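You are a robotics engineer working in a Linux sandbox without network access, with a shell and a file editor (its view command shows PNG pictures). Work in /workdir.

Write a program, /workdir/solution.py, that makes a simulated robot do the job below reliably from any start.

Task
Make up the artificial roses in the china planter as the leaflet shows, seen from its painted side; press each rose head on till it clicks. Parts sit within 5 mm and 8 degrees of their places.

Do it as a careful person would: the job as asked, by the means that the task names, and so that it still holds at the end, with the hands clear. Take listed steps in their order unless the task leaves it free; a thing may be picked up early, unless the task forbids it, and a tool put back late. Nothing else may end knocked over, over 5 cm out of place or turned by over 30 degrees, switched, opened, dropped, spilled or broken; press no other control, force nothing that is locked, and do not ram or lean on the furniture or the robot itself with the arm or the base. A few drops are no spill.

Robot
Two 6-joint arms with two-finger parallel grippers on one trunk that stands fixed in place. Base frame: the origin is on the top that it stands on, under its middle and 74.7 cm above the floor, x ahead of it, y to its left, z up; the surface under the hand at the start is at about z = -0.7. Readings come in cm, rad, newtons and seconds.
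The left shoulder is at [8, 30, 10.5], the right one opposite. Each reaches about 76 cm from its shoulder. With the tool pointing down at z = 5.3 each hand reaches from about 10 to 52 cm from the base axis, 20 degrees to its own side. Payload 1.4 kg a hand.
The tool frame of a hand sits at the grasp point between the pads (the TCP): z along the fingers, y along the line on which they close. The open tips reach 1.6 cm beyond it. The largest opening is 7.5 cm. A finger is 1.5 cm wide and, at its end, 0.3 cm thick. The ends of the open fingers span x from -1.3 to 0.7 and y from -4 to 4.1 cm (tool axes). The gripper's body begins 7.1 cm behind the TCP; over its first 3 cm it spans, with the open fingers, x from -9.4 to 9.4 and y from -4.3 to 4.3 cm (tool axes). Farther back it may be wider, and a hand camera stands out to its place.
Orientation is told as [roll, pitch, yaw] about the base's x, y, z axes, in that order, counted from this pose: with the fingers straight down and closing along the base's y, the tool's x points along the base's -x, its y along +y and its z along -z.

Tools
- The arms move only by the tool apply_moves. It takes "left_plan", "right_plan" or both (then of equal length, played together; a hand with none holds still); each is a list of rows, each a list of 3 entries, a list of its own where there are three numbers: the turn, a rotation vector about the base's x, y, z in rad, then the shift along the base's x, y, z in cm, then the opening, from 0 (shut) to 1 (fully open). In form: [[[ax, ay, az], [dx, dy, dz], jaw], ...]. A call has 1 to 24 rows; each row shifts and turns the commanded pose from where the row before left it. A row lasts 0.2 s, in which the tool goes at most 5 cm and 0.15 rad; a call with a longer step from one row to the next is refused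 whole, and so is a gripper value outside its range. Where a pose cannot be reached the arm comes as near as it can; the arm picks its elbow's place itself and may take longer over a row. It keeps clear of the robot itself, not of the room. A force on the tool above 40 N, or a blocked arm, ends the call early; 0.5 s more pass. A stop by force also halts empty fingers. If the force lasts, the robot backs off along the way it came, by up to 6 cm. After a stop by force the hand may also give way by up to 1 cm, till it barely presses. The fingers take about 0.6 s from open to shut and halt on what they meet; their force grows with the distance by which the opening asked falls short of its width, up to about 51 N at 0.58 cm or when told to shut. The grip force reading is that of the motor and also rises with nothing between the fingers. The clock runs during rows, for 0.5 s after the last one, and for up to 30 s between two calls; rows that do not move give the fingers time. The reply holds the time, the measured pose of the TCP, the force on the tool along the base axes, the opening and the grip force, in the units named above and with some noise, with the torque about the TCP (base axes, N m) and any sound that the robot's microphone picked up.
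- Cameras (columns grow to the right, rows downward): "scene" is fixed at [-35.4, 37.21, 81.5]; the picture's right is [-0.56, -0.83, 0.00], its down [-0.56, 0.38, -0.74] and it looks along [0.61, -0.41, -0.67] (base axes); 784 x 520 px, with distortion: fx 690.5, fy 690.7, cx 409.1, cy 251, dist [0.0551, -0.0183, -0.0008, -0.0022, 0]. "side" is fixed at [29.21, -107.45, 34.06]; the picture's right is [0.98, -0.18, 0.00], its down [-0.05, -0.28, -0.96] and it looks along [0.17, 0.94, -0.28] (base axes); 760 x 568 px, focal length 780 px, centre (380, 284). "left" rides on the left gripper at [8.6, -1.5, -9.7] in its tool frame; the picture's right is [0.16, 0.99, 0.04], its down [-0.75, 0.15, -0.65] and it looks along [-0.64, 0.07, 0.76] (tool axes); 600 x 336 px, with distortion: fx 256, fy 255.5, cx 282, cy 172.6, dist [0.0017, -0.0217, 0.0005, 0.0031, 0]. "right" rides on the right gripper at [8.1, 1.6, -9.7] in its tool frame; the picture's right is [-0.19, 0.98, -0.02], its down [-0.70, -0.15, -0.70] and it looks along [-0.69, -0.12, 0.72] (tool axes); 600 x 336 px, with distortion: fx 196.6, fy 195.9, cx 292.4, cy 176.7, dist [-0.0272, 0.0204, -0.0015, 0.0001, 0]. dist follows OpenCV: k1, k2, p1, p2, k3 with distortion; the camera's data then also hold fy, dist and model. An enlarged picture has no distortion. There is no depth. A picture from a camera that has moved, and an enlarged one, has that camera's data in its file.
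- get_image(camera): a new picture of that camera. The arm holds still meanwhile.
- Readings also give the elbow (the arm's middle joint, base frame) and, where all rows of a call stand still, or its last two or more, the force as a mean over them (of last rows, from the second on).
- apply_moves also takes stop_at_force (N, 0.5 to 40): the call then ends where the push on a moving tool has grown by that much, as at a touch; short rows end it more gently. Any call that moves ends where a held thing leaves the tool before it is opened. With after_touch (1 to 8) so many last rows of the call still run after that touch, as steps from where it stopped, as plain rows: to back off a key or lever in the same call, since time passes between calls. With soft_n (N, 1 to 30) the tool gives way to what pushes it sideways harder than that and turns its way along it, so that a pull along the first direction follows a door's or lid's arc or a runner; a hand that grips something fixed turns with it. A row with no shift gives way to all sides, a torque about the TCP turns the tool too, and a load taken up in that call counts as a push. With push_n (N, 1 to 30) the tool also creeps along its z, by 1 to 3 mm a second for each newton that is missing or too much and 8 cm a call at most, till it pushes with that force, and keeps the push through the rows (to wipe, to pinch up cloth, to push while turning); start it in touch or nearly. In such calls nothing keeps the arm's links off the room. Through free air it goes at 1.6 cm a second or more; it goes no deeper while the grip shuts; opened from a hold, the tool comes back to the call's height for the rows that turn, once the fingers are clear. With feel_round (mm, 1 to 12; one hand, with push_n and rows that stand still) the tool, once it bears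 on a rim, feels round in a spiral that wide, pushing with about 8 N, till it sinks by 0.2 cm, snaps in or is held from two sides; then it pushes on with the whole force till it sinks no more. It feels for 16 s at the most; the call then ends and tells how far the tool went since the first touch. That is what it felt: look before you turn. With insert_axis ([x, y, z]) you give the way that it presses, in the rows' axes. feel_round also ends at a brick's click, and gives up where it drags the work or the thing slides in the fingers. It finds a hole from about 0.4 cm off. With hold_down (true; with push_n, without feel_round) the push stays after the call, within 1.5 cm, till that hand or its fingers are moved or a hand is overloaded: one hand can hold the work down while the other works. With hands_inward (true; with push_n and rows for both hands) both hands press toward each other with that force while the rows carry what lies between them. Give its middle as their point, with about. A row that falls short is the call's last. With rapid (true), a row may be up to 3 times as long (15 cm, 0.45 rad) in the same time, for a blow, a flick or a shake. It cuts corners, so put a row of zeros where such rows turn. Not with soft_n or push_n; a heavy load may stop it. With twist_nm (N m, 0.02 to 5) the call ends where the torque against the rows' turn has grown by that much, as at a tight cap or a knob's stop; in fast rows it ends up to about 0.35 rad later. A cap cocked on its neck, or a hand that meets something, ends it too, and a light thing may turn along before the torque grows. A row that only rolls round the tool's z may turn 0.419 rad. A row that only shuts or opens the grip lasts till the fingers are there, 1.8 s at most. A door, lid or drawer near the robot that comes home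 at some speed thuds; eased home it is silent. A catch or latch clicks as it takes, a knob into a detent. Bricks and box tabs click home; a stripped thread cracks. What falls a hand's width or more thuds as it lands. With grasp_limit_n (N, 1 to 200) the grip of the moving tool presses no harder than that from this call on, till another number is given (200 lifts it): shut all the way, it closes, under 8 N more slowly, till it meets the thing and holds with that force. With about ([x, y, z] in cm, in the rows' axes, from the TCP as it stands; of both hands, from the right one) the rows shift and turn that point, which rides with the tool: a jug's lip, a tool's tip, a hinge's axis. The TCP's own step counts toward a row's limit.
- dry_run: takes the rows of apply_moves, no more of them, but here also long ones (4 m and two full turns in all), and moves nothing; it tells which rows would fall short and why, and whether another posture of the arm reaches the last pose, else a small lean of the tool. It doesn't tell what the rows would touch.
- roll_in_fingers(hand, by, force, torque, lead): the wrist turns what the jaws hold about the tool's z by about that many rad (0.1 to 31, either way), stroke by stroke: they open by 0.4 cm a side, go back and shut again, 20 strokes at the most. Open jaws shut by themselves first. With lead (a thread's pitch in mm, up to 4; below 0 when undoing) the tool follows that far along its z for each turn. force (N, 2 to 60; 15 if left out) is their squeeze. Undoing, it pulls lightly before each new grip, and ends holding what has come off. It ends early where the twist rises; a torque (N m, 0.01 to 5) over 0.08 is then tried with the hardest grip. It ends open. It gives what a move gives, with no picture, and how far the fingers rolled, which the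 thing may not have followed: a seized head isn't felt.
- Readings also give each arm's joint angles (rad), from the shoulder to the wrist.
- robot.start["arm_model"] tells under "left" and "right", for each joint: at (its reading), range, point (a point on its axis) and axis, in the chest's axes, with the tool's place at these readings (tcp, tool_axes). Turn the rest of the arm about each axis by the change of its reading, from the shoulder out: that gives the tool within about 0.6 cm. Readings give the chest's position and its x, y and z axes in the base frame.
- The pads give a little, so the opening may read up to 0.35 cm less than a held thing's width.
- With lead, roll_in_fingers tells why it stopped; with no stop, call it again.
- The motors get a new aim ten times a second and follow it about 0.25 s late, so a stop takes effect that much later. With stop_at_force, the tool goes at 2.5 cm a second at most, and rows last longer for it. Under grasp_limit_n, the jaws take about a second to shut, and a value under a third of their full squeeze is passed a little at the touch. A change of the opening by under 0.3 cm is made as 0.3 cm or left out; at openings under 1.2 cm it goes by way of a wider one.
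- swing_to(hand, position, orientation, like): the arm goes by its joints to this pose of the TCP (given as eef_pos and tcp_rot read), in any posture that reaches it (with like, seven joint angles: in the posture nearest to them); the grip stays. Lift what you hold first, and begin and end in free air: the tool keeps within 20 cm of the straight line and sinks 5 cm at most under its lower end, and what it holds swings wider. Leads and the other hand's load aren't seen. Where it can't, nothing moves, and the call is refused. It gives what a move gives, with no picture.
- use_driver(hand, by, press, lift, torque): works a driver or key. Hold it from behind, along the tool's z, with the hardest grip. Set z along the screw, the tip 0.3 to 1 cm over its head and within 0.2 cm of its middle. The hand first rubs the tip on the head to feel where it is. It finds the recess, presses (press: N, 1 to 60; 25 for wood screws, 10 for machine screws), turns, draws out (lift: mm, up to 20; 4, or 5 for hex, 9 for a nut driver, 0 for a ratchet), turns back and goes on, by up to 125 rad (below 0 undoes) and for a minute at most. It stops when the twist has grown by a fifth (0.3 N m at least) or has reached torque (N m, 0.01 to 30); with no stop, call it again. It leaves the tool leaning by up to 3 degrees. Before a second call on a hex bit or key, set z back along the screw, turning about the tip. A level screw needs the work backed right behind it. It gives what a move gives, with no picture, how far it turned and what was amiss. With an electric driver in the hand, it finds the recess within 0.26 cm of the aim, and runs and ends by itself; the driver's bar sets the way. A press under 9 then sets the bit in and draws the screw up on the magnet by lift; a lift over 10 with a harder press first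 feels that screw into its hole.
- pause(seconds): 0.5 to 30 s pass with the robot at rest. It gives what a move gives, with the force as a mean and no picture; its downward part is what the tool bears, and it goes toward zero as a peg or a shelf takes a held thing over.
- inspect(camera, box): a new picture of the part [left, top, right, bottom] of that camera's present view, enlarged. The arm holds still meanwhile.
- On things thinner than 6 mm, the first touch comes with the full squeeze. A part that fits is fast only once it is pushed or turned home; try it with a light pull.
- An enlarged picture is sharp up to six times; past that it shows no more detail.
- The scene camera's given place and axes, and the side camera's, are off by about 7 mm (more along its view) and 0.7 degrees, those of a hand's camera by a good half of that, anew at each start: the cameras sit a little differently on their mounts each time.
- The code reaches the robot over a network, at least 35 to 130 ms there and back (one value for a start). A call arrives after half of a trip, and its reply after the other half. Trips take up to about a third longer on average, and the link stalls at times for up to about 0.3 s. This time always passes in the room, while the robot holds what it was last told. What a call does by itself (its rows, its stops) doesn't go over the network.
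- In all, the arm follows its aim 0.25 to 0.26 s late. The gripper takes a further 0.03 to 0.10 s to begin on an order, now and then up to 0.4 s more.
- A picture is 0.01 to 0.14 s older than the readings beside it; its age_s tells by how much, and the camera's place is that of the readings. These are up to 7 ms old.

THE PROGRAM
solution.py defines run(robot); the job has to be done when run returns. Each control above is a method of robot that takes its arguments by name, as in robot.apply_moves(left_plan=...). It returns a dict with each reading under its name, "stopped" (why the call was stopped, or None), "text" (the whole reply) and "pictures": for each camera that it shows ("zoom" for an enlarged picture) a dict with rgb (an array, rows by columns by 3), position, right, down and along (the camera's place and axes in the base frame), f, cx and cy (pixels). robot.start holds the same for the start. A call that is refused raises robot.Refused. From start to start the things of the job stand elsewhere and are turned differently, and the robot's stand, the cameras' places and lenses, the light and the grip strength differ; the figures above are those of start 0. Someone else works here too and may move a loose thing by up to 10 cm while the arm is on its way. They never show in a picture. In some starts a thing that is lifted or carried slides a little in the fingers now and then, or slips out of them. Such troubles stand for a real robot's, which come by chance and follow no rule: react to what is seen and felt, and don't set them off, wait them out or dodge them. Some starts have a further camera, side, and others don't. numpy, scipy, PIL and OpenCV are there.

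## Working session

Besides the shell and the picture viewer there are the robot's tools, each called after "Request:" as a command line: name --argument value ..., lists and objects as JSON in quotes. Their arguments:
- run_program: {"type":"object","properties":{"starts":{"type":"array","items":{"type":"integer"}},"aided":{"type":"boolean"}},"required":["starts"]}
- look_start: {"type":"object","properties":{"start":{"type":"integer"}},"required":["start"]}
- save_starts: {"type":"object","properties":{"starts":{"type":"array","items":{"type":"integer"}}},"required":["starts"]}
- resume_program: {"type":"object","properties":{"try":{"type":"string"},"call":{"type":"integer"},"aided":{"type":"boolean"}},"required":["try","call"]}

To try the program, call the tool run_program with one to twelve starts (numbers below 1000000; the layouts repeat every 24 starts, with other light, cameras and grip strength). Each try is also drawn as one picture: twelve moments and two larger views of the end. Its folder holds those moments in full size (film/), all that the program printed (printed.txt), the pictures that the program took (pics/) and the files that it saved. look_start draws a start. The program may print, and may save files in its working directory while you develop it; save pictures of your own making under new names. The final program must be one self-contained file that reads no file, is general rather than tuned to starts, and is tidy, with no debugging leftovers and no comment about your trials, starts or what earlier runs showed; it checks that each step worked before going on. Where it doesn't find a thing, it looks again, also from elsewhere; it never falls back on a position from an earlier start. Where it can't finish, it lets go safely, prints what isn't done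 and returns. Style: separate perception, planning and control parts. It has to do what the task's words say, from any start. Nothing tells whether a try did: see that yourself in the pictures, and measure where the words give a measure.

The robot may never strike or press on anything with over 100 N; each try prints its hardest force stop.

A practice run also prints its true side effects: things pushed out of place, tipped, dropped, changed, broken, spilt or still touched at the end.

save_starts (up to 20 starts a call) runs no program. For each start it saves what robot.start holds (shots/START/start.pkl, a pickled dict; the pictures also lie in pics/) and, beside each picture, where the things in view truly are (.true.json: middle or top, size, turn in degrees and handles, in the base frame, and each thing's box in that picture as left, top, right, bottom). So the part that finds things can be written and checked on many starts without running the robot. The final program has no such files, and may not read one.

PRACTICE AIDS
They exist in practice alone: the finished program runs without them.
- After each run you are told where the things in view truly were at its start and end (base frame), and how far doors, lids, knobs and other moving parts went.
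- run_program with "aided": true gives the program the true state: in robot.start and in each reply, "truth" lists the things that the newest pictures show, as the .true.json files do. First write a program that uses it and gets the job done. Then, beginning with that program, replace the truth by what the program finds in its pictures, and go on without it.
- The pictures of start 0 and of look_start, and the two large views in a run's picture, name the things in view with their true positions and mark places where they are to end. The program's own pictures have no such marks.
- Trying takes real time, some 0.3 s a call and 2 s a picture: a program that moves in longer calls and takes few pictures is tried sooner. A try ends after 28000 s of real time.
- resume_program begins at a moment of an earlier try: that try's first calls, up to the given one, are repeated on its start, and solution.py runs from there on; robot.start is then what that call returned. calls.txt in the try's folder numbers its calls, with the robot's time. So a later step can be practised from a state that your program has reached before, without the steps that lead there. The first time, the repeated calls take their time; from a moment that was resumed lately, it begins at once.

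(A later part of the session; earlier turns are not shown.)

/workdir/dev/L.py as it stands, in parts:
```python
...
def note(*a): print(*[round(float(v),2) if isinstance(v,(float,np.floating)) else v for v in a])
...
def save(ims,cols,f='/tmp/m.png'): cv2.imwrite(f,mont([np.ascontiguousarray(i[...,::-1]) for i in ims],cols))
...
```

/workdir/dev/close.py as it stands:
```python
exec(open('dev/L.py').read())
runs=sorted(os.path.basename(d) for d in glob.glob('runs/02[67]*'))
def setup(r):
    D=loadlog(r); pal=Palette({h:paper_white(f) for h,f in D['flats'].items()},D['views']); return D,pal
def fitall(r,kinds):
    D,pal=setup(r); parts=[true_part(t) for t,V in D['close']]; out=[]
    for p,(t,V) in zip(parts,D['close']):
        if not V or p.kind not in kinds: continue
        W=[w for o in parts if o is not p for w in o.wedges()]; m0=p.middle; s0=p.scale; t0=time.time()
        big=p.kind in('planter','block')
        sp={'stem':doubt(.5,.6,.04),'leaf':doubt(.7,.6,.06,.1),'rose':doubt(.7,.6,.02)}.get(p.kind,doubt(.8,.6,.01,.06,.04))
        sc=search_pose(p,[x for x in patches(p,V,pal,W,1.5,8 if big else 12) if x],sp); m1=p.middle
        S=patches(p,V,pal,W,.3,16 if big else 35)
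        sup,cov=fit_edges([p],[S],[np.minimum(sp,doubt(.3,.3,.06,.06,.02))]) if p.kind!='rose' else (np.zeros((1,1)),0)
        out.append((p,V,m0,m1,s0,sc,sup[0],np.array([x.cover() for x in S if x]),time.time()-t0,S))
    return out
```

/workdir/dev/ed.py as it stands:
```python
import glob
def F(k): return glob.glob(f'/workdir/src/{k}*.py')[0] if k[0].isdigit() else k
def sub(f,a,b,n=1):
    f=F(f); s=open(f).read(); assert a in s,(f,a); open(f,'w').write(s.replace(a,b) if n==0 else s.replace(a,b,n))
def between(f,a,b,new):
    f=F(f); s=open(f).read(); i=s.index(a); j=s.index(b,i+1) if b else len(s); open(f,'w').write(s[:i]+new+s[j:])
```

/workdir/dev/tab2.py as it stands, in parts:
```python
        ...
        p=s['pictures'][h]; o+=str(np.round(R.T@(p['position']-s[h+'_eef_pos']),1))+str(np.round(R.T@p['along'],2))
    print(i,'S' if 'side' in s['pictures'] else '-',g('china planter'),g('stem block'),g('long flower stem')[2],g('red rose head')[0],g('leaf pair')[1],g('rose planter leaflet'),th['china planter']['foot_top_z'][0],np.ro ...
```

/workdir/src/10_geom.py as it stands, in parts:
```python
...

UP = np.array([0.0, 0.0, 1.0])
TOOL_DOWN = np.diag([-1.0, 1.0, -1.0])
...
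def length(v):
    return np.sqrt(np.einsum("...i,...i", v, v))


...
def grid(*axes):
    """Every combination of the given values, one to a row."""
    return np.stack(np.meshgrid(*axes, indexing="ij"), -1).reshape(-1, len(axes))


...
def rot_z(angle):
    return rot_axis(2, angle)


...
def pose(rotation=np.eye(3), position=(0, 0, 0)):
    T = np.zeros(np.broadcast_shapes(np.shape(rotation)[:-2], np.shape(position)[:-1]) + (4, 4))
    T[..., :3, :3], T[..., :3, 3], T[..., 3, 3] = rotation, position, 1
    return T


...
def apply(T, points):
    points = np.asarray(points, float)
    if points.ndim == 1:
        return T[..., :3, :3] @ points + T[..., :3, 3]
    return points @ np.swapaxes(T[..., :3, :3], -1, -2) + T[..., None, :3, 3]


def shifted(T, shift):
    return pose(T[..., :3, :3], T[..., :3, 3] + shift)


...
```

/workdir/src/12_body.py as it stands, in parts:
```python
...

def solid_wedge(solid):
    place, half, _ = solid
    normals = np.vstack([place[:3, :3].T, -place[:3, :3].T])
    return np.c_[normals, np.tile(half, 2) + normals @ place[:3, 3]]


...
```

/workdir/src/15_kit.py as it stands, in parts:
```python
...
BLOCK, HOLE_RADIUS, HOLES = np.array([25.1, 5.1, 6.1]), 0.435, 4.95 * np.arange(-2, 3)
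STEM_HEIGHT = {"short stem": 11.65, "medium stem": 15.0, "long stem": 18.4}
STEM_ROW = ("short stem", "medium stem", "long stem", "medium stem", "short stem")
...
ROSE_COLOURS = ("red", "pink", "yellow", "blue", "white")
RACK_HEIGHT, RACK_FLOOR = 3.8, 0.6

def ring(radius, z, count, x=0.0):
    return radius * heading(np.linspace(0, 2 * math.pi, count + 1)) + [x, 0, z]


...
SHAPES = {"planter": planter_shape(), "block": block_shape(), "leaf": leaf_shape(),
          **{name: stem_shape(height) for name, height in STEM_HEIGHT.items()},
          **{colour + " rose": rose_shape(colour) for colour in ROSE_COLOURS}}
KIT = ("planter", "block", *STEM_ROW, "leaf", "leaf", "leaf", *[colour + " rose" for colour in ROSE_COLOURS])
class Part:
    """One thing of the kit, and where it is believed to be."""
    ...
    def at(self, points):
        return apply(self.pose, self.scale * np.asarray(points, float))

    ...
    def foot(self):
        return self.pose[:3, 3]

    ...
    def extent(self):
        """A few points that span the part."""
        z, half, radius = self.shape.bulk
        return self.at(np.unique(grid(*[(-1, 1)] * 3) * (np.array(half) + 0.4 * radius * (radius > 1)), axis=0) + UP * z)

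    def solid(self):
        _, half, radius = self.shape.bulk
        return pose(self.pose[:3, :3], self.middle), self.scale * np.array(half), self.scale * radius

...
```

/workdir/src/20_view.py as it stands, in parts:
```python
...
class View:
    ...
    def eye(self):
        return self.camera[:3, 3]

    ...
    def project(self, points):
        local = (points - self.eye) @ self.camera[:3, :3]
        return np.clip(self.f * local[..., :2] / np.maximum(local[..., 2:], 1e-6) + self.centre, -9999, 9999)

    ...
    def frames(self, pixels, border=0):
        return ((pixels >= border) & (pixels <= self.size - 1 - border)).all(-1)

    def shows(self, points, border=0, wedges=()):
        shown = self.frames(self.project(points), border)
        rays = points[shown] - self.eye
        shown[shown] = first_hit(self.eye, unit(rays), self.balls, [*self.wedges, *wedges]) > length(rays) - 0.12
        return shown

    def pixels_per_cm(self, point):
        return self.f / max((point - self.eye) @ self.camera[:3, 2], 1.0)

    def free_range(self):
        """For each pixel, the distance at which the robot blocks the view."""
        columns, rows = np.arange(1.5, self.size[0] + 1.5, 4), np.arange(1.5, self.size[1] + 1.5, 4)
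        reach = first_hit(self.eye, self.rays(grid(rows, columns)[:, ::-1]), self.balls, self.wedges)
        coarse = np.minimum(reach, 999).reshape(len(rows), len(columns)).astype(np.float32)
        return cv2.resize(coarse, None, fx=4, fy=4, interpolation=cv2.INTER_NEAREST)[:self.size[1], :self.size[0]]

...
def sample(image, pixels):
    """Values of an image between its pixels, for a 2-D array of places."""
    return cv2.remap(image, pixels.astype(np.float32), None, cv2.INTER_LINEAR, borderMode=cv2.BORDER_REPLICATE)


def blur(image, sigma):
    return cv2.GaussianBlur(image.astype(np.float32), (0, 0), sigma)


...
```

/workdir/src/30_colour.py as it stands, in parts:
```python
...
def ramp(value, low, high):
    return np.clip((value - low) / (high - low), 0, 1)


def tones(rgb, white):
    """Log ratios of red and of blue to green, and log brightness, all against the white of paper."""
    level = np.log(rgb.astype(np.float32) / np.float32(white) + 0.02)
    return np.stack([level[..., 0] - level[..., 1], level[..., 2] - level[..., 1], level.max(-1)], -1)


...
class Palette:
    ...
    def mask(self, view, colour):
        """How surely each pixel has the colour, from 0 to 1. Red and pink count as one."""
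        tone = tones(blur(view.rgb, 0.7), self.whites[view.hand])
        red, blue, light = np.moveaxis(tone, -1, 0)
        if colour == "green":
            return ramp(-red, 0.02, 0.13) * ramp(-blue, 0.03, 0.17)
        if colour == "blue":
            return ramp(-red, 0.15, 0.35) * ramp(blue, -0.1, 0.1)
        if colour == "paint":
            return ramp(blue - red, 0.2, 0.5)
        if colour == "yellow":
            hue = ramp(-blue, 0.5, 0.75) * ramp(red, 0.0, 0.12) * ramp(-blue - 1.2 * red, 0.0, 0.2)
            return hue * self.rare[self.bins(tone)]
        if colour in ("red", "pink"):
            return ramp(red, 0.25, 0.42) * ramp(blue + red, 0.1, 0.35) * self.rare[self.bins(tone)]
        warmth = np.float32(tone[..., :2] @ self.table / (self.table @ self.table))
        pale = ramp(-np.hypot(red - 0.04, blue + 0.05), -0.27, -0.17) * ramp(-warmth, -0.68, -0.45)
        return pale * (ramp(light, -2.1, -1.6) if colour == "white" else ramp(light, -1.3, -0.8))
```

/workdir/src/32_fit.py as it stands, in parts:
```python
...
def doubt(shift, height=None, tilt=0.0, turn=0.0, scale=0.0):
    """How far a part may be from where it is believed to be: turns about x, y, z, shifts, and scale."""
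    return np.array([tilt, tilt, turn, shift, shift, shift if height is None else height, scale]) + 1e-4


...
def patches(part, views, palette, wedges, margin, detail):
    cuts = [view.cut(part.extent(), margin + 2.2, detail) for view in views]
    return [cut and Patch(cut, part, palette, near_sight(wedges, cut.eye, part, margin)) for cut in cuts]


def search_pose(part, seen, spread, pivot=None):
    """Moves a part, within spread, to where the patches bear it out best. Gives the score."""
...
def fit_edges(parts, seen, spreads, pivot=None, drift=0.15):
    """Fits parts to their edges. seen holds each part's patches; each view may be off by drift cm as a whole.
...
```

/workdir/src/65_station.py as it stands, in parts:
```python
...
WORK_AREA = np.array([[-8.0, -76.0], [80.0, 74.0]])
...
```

View /tmp/m.png

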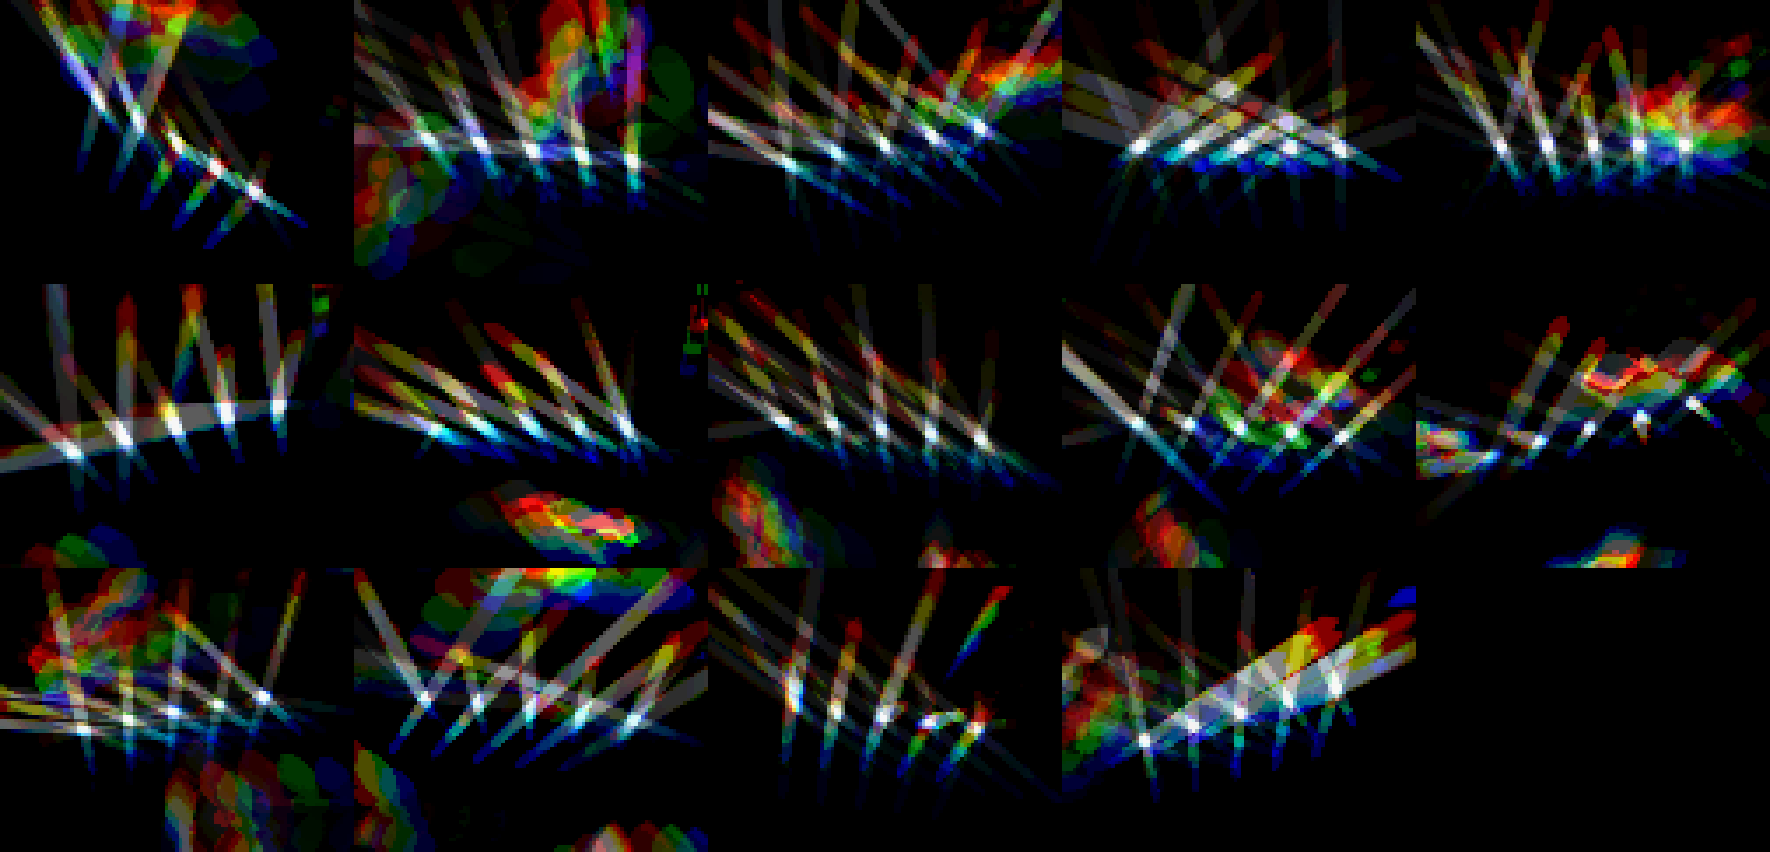

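```bash
cd /workdir && cat > /tmp/e.py <<'E'
exec(open('dev/ed.py').read())
sub('12','''def solid_wedge(solid):
    place, half, _ = solid
    normals = np.vstack([place[:3, :3].T, -place[:3, :3].T])
    return np.c_[normals, np.tile(half, 2) + normals @ place[:3, 3]]''','''def solid_wedge(solid, margin=0.0):
    place, half, _ = solid
    normals = np.vstack([place[:3, :3].T, -place[:3, :3].T])
    return np.c_[normals, np.tile(half, 2) + margin + normals @ place[:3, 3]]''')
sub('20','''    def free_range(self):
        """For each pixel, the distance at which the robot blocks the view."""''','''    def free_range(self, balls, wedges):
        """For each pixel, the distance at which a ball or a wedge blocks the view."""''')
sub('20','[:, ::-1]), self.balls, self.wedges)','[:, ::-1]), balls, wedges)')
sub('30','''        if colour == "yellow":''','''        if colour == "redness":
            return ramp(red, 0.0, 3.0)
        if colour == "yellow":''')
sub('15','RACK_HEIGHT, RACK_FLOOR = 3.8, 0.6','RACK, RACK_FLOOR, RACK_HOLES = np.array([21.5, 3.6, 3.8]), 0.6, 4.16 * np.arange(-2, 3)')
sub('10','UP = np.array([0.0, 0.0, 1.0])','ALONG, ACROSS, UP = np.eye(3)')
E
python3 /tmp/e.py; cat > src/34_survey.py <<'E'


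# ---- Finding the parts on the table ----

MAP_STEP = 0.3


def footprint_template(pieces):
    """Weights that add up a map over the footprint of some convex pieces, less a ring round them."""
    half = int((max(length(corners[:, :2]).max() for corners in pieces) + 3) / MAP_STEP)
    inside = np.zeros((2 * half + 1,) * 2, np.uint8)
    for corners in pieces:
        cv2.fillConvexPoly(inside, cv2.convexHull(np.int32(np.rint(corners[:, 1::-1] / MAP_STEP + half))), 1)
    away = ndimage.distance_transform_edt(1 - inside) * MAP_STEP
    around = (away > 0.7) & (away < 2.2)
    return np.float32(inside / inside.sum() - around / around.sum())


class Survey:
    """Views of the table from several sides, and where they agree on a colour."""

    def __init__(self, views, palette, area):
        self.views, self.palette, self.masks, self.wedges = views, palette, {}, []
        self.ranges = [view.free_range(view.balls, view.wedges) for view in views]
        axes = [np.arange(low, high, MAP_STEP) for low, high in area.T]
        self.cells = grid(*axes, [0]).reshape(len(axes[0]), -1, 3)

    def hide(self, parts):
        """Leaves known parts, and what lies behind them, out of account."""
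        wedges = [solid_wedge(part.solid(), part.solid()[2] + 0.3) for part in parts]
        self.ranges = [np.minimum(free, view.free_range(None, wedges)) for free, view in zip(self.ranges, self.views)]
        self.wedges += wedges

    def evidence(self, colour, points, slack=1):
        """The share of the views that see the colour, within slack pixels, at a 2-D array of points."""
        if colour not in self.masks:
            self.masks[colour] = [np.float32(self.palette.mask(view, colour)) for view in self.views]
        votes, voters = np.zeros((2,) + points.shape[:2], np.float32)
        for view, free, mask in zip(self.views, self.ranges, self.masks[colour]):
            pixels = view.project(points)
            shown = view.frames(pixels, 1) & (sample(free, pixels) > length(points - view.eye))
            votes, voters = votes + shown * sample(cv2.dilate(mask, np.ones((slack, slack))), pixels), voters + shown
        return np.maximum(votes - 0.6, 0) / np.maximum(voters - 0.4, 1.2)

    def places(self, evidence, pieces, turns, floor, count):
        """The poses on the table at which a footprint fits a map best, with their scores."""
        turns = [rot_z(yaw) for yaw in np.linspace(0, math.pi, turns, endpoint=False)]
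        scores = np.array([cv2.filter2D(evidence, -1, footprint_template([corners @ R.T for corners in pieces]))
                           for R in turns])
        best, found = scores.max(0), []
        for _ in range(count):
            i, j = np.unravel_index(best.argmax(), best.shape)
            found.append((best[i, j], pose(turns[scores[:, i, j].argmax()], self.cells[i, j] + floor * UP)))
            best[length(self.cells - self.cells[i, j]) < 3.5] = -1
        return found

    def best_views(self, part):
        worth = [view.shows(part.extent(), 0, self.wedges).mean() ** 2 * view.pixels_per_cm(part.middle)
                 for view in self.views]
        return [self.views[k] for k in np.argsort(worth)[:-7:-1] if worth[k] > 0]

    def find(self, name, floor, scale, spread, rest=np.eye(3)):
        """The likeliest part of that name on the table, and how well the views bear it out."""
        shape = SHAPES[name]
        pieces = [corners @ rest.T for _, corners in shape.pieces]
        low, high = np.sort(shape.corners @ rest[2])[[0, -1]]
        thin = name in STEM_HEIGHT
        evidence = self.evidence(shape.pieces[-1][0], self.cells + UP * (floor + 0.75 * (high - low)), 5 if thin else 1)
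        places = self.places(evidence ** 2, pieces, 1 if "rose" in name else 45, floor - low, 3)
        found = []
        for worth, place in places:
            part = Part(name, place @ pose(rest), scale)
            if worth > 0.6 * places[0][0] or not found:
                seen = [patch for patch in patches(part, self.best_views(part), self.palette, self.wedges, 2, 9) if patch]
                found.append((worth + 0.5 * search_pose(part, seen, spread), part))
        note(name, [round(float(w), 2) for w, _ in places], [round(float(w), 2) for w, _ in found])
        return max(found, key=lambda item: item[0])

    def find_stems(self, floor, scale):
        """The rack's pose, the five stems in it, and how well the views bear them out."""
        evidence = np.prod([self.evidence("green", self.cells + UP * (floor + z), 5) for z in (5.5, 8.5)], axis=0)
        worth, rack = self.places(evidence, [ring(0.45, 0, 8, scale * x) for x in RACK_HOLES], 72, floor, 1)[0]
        stems, costs = [], []
        for x in RACK_HOLES:
            stem = Part("short stem", rack @ pose(position=(scale * x, 0, RACK_FLOOR)), scale)
            seen = patches(stem, self.best_views(stem), self.palette, [solid_wedge(rack_solid(rack, scale))], 1, 12)
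            search_pose(stem, [patch for patch in seen if patch], doubt(0.3, 0.01, 0.04))
            heights = np.array([STEM_HEIGHT[name] for name in STEM_ROW])[:, None] + np.linspace(-3, 3, 12)
            green = self.evidence("green", stem.at(heights.reshape(-1, 1) * UP).reshape(5, -1, 3), 9)
            stems.append(stem), costs.append(green[:, 7:].mean(1) - green[:, :5].mean(1))
        names = [STEM_ROW[k] for k in linear_sum_assignment(costs)[1]]
        note("stems", worth, np.array(costs)[:, :3].round(1).tolist())
        return rack, [Part(name, stem.pose, scale) for name, stem in zip(names, stems)], worth

    def find_kit(self, floor):
        """Every part of the kit and the rack's pose, with the names of those that were not seen clearly."""
        found = [self.find(name, floor, 1.0, doubt(1.0, 0.6, 0.005, 0.05, 0.04)) for name in KIT[:2]]
        for _, part in found:
            fit_edges([part], [patches(part, self.best_views(part), self.palette, [], 0.5, 16)],
                      [doubt(0.4, 0.4, 0.005, 0.02, 0.02)])
        floor, scale = np.mean([(part.foot[2], part.scale) for _, part in found], axis=0)
        self.hide([part for _, part in found])
        rack, stems, worth = self.find_stems(floor, scale)
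        found += [(2.5 * worth, stem) for stem in stems]
        for name in KIT[7:]:
            found.append(self.find(name, floor, scale, doubt(0.6, 0.5, 0.02, 0.06)))
            self.hide([found[-1][1]])
        red, pink = (part for _, part in found if part.name in ("red rose", "pink rose"))
        redness = self.evidence("redness", np.array([rose.at(ring(0.7, 2.4, 12)) for rose in (red, pink)])).mean(1)
        note("redness", redness)
        if redness[0] < redness[1]:
            red.pose, pink.pose = pink.pose, red.pose
        return [part for _, part in found], rack, [part.name for worth, part in found if worth < 0.6]


def rack_solid(rack, scale):
    return shifted(rack, UP * scale * RACK[2] / 2), scale * RACK / 2, 0.0
E
cat > /tmp/a.py <<'E'
exec(open('dev/close.py').read())
for r in runs[int(sys.argv[1])::2]:
    D,pal=setup(r); t0=time.time(); N=[]; note=lambda *a:N.append(a)
    S,size=D['sheet']; zb=apply(S,[22*size,31.2*size,0])[2]
    parts,rack,weak=Survey(D['views'],pal,WORK_AREA).find_kit(zb-1)
    T=[p for p in map(true_part,D['T']) if p]
    M=[min((t for t in T if t.name==p.name),key=lambda t:length(t.middle-p.middle)) for p in parts]
    e=np.array([p.middle-t.middle for p,t in zip(parts,M)]); m=np.median(e,0)
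    print(r,weak,'t',round(time.time()-t0),'floor',round(parts[0].foot[2]-zb,2),round(parts[1].foot[2]-zb,2),'sc',round(parts[2].scale/M[0].scale,3),'off',m,'\n  err',length(e-m).round(1))
    print('  ',' '.join(f"{a[0][:3]} {a[1][0]}/{a[1][1]}:{max(a[2])}" for a in N if a[0] not in('stems','redness'))); print('  ',[a[1] for a in N if a[0] in('stems','redness')])
E
(OMP_NUM_THREADS=1 python3 /tmp/a.py 0 > /tmp/o0 2>&1 & OMP_NUM_THREADS=1 python3 /tmp/a.py 1 > /tmp/o1 2>&1; wait); cat /tmp/o0 /tmp/o1
```

```text
026_start32 [] t 18 floor -0.61 -0.95 sc 1.004 off [-0.25  0.04 -0.02] 
  err [0.2 0.3 0.1 0.1 0.1 0.1 0.1 0.7 0.1 0.4 0.6 0.6 0.5 0.4 0.5]
   pla 0.86/0.69:1.79 blo 0.88/0.69:1.63 lea 0.59/0.58:1.31 lea 0.59/0.58:1.26 lea 0.58/0.27:1.22 red 0.81/0.5:1.21 pin 0.5/0.01:0.81 yel 0.56/0.0:0.95 blu 0.77/0.0:1.25 whi 0.85/0.5:1.27
   [np.float32(0.6849706), array([0., 0.], dtype=float32)]
027_start48 [] t 18 floor -0.65 -0.76 sc 1.003 off [-0.31  0.    0.31] 
  err [0.1 0.2 0.  0.1 0.1 0.1 0.  0.1 0.2 0.1 0.3 0.1 0.3 0.1 0.5]
   pla 0.81/0.63:1.66 blo 0.9/0.72:1.65 lea 0.7/0.67:1.51 lea 0.7/0.61:1.46 lea 0.61/0.27:1.34 red 0.88/0.68:1.36 pin 0.68/0.02:1.08 yel 0.74/0.02:1.13 blu 0.83/0.0:1.39 whi 0.89/0.52:1.36
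   [np.float32(0.6824312), array([0., 0.], dtype=float32)]
027_start50 [] t 17 floor -0.83 -0.78 sc 1.001 off [-0.28 -0.01  0.37] 
  err [0.2 0.  0.1 0.  0.  0.  0.  0.1 0.1 0.1 0.4 0.2 0.3 0.2 0.3]
   pla 0.8/0.64:1.81 blo 0.87/0.69:1.64 lea 0.63/0.62:1.47 lea 0.62/0.58:1.35 lea 0.58/0.27:1.25 red 0.85/0.68:1.22 pin 0.68/0.02:1.08 yel 0.65/0.0:1.15 blu 0.77/0.0:1.25 whi 0.81/0.55:1.22
   [np.float32(0.75129956), array([0., 0.], dtype=float32)]
027_start53 [] t 17 floor -1.08 -1.14 sc 1.005 off [-0.16 -0.11  0.32] 
  err [0.2 0.2 0.1 0.1 0.1 0.1 0.  0.1 0.1 0.3 0.4 0.3 0.1 0.3 0.5]
   pla 0.79/0.63:1.7 blo 0.86/0.67:1.65 lea 0.68/0.67:1.45 lea 0.68/0.66:1.43 lea 0.68/0.32:1.38 red 0.88/0.68:1.26 pin 0.68/0.09:1.03 yel 0.71/0.02:1.2 blu 0.75/0.0:1.27 whi 0.83/0.43:1.27
   [np.float32(0.591965), array([0., 0.], dtype=float32)]
027_start58 [] t 18 floor -0.71 -1.08 sc 1.003 off [-0.31 -0.12  0.25] 
  err [ 0.2  0.1  0.   0.1  0.1  0.1  0.1  0.1  0.3 79.6  0.5  0.6  0.4  0.3  3.5]
   pla 0.6/0.51:1.37 blo 0.73/0.62:1.43 lea 0.77/0.66:1.59 lea 0.66/0.45:1.41 lea 0.45/0.44:0.82 red 0.85/0.7:1.29 pin 0.7/0.03:1.08 yel 0.89/0.0:1.28 blu 0.88/0.01:1.36 whi 0.84/0.44:1.23
   [np.float32(0.62547606), array([0., 0.], dtype=float32)]
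027_start62 [] t 18 floor -0.77 -0.54 sc 1.005 off [-0.25  0.25  0.34] 
  err [0.1 0.2 0.1 0.1 0.1 0.1 0.1 0.3 0.1 0.3 0.2 0.3 0.3 0.3 0.7]
   pla 0.81/0.64:1.7 blo 0.69/0.59:1.39 lea 0.65/0.62:1.47 lea 0.62/0.6:1.43 lea 0.62/0.29:1.28 red 0.74/0.73:1.15 pin 0.73/0.07:1.13 yel 0.78/0.03:1.23 blu 0.7/0.0:1.21 whi 0.74/0.52:1.19
   [np.float32(0.6151459), array([0., 0.], dtype=float32)]
027_start67 [] t 19 floor -0.69 -0.62 sc 0.999 off [-0.37  0.07  0.28] 
  err [0.1 0.1 0.1 0.1 0.3 0.1 0.1 0.1 0.2 0.1 0.2 0.2 0.2 0.1 0.2]
   pla 0.63/0.54:1.47 blo 0.83/0.66:1.5 lea 0.72/0.61:1.56 lea 0.61/0.61:1.26 lea 0.61/0.28:1.25 red 0.78/0.75:1.21 pin 0.78/0.0:1.15 yel 0.71/0.04:1.11 blu 0.79/0.0:1.29 whi 0.74/0.5:1.12
   [np.float32(0.5890036), array([0., 0.], dtype=float32)]
026_start45 [] t 16 floor -0.45 -0.68 sc 1.007 off [-0.62  0.    0.41] 
  err [0.2 0.2 0.  0.1 0.1 0.2 0.2 0.3 0.4 0.4 0.6 0.5 0.1 0.2 0.4]
   pla 0.58/0.57:1.48 blo 0.8/0.7:1.59 lea 0.73/0.61:1.5 lea 0.61/0.6:1.32 lea 0.61/0.26:1.32 red 0.84/0.69:1.17 pin 0.69/0.03:1.02 yel 0.88/0.02:1.34 blu 0.85/0.0:1.35 whi 0.66/0.57:0.96
   [np.float32(0.6995095), array([0., 0.], dtype=float32)]
027_start49 [] t 17 floor -0.42 -0.51 sc 0.998 off [-0.4  -0.06  0.58] 
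  err [0.2 0.1 0.  0.1 0.1 0.1 0.3 0.3 0.2 0.  0.5 0.4 0.4 0.3 0.4]
   pla 0.72/0.68:1.6 blo 0.84/0.74:1.56 lea 0.74/0.71:1.5 lea 0.74/0.71:1.5 lea 0.71/0.3:1.44 red 0.87/0.66:1.29 pin 0.66/0.12:1.0 yel 0.5/0.01:1.02 blu 0.77/0.0:1.21 whi 0.8/0.54:1.21
   [np.float32(0.7142084), array([0., 0.], dtype=float32)]
027_start51 [] t 18 floor -0.56 -0.57 sc 1.006 off [-0.25  0.1   0.46] 
  err [0.2 0.2 0.1 0.  0.1 0.  0.1 0.1 0.2 0.2 0.3 0.5 0.8 0.2 0.1]
   pla 0.55/0.55:1.43 blo 0.81/0.76:1.49 lea 0.8/0.79:1.66 lea 0.8/0.68:1.63 lea 0.68/0.32:1.35 red 0.78/0.7:1.22 pin 0.7/0.01:1.07 yel 0.79/0.07:1.24 blu 0.83/0.0:1.36 whi 0.89/0.5:1.26
   [np.float32(0.7832872), array([0., 0.], dtype=float32)]
027_start57 [] t 17 floor -0.6 -0.81 sc 1.002 off [-0.28  0.21  0.15] 
  err [0.3 0.1 0.2 0.1 0.1 0.1 0.1 0.2 0.  0.3 0.4 0.3 0.5 0.3 0.2]
   pla 0.56/0.55:1.47 blo 0.9/0.75:1.75 lea 0.69/0.66:1.44 lea 0.66/0.57:1.34 lea 0.66/0.32:1.25 red 0.83/0.59:1.22 pin 0.59/0.05:1.02 yel 0.83/0.09:1.26 blu 0.87/0.0:1.43 whi 0.8/0.53:1.17
   [np.float32(0.7232835), array([0., 0.], dtype=float32)]
027_start61 [] t 16 floor -0.79 -0.66 sc 1.004 off [-0.25  0.08  0.3 ] 
  err [0.1 0.2 0.  0.  0.1 0.1 0.1 0.3 0.6 0.4 0.2 0.4 0.2 0.1 0.5]
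   pla 0.6/0.55:1.44 blo 0.63/0.57:1.05 lea 0.67/0.51:1.32 lea 0.51/0.35:0.99 lea 0.35/0.29:0.67 red 0.84/0.44:1.28 pin 0.44/0.02:0.73 yel 0.76/0.01:1.12 blu 0.92/0.01:1.48 whi 0.88/0.51:1.22
   [np.float32(0.5372792), array([0., 0.], dtype=float32)]
027_start65 [] t 18 floor -0.6 -0.57 sc 1.007 off [0.02 0.12 0.02] 
  err [0.1 0.1 0.1 0.1 0.1 0.1 0.1 0.4 0.5 0.2 0.8 0.8 0.4 0.4 0.3]
   pla 0.53/0.52:1.3 blo 0.74/0.68:1.52 lea 0.72/0.68:1.44 lea 0.68/0.43:1.27 lea 0.43/0.19:1.18 red 0.87/0.68:1.2 pin 0.68/0.1:0.97 yel 0.86/0.02:1.29 blu 0.84/0.0:1.24 whi 0.77/0.53:1.13
   [np.float32(0.63247824), array([0., 0.], dtype=float32)]
027_start70 [] t 19 floor -0.61 -0.74 sc 0.999 off [-0.12 -0.12  0.27] 
  err [0.2 0.1 0.1 0.3 0.2 0.2 0.3 0.2 0.6 0.2 0.5 0.5 0.4 0.4 0.3]
   pla 0.64/0.53:1.55 blo 0.83/0.7:1.7 lea 0.69/0.65:1.5 lea 0.65/0.65:1.45 lea 0.65/0.3:1.36 red 0.87/0.74:1.32 pin 0.74/0.06:1.11 yel 0.62/0.12:1.01 blu 0.82/0.0:1.24 whi 0.85/0.5:1.26
   [np.float32(0.6609268), array([0., 0.], dtype=float32)]
```

```bash
cd /workdir && cat > /tmp/b.py <<'E'
exec(open('dev/close.py').read())
ims=[]
for r in runs[8:]:
    D,pal=setup(r); t0=time.time()
    zt=[t['foot_top_z'][0] for t in D['T'] if 'china' in t['name']][0]
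    sv=Survey(D['views'],pal,WORK_AREA); t1=time.time()
    sv.masks['table']=[np.float32(ramp(-length(tones(blur(v.rgb,.7),pal.whites[v.hand])[...,:2]-pal.table),-.3,-.15)) for v in sv.views]
    E=lambda c,z:sv.evidence(c,sv.cells+UP*(zt+z))
    a=np.dstack([E('table',0),E('green',1.4),E('white',2.5)]); print(pal.table,[t['centre'] for t in D['T'] if 'pair' in t['name']])
    ims+= [np.uint8(np.clip(x,0,1)*255)[::-1,::-1] for x in (a,)]
save(ims,3)
E
python3 /tmp/b.py
```

```text
[ 0.4  -0.07] [[49.2, 20.4, 0.9], [31.3, 35.2, 1.9], [30.3, 3.8, 0.9]]
[ 0.18 -0.39] [[31.7, 57.7, 0.7], [37.6, 35.0, 0.6], [18.3, 40.7, 1.7]]
[ 0.28 -0.38] [[38.2, 55.0, 0.3], [17.2, 21.5, 0.3], [20.4, 44.6, 0.3]]
[ 0.29 -0.14] [[60.7, 11.2, 0.7], [39.7, 29.3, 0.7], [29.6, 3.7, 1.8]]
[ 0.22 -0.34] [[28.1, 50.7, 0.1], [23.9, 36.8, 0.1], [29.3, 25.1, 0.1]]
[ 0.3  -0.33] [[10.6, -13.0, 0.1], [41.4, 25.2, 0.1], [15.9, -1.5, 0.1]]
```

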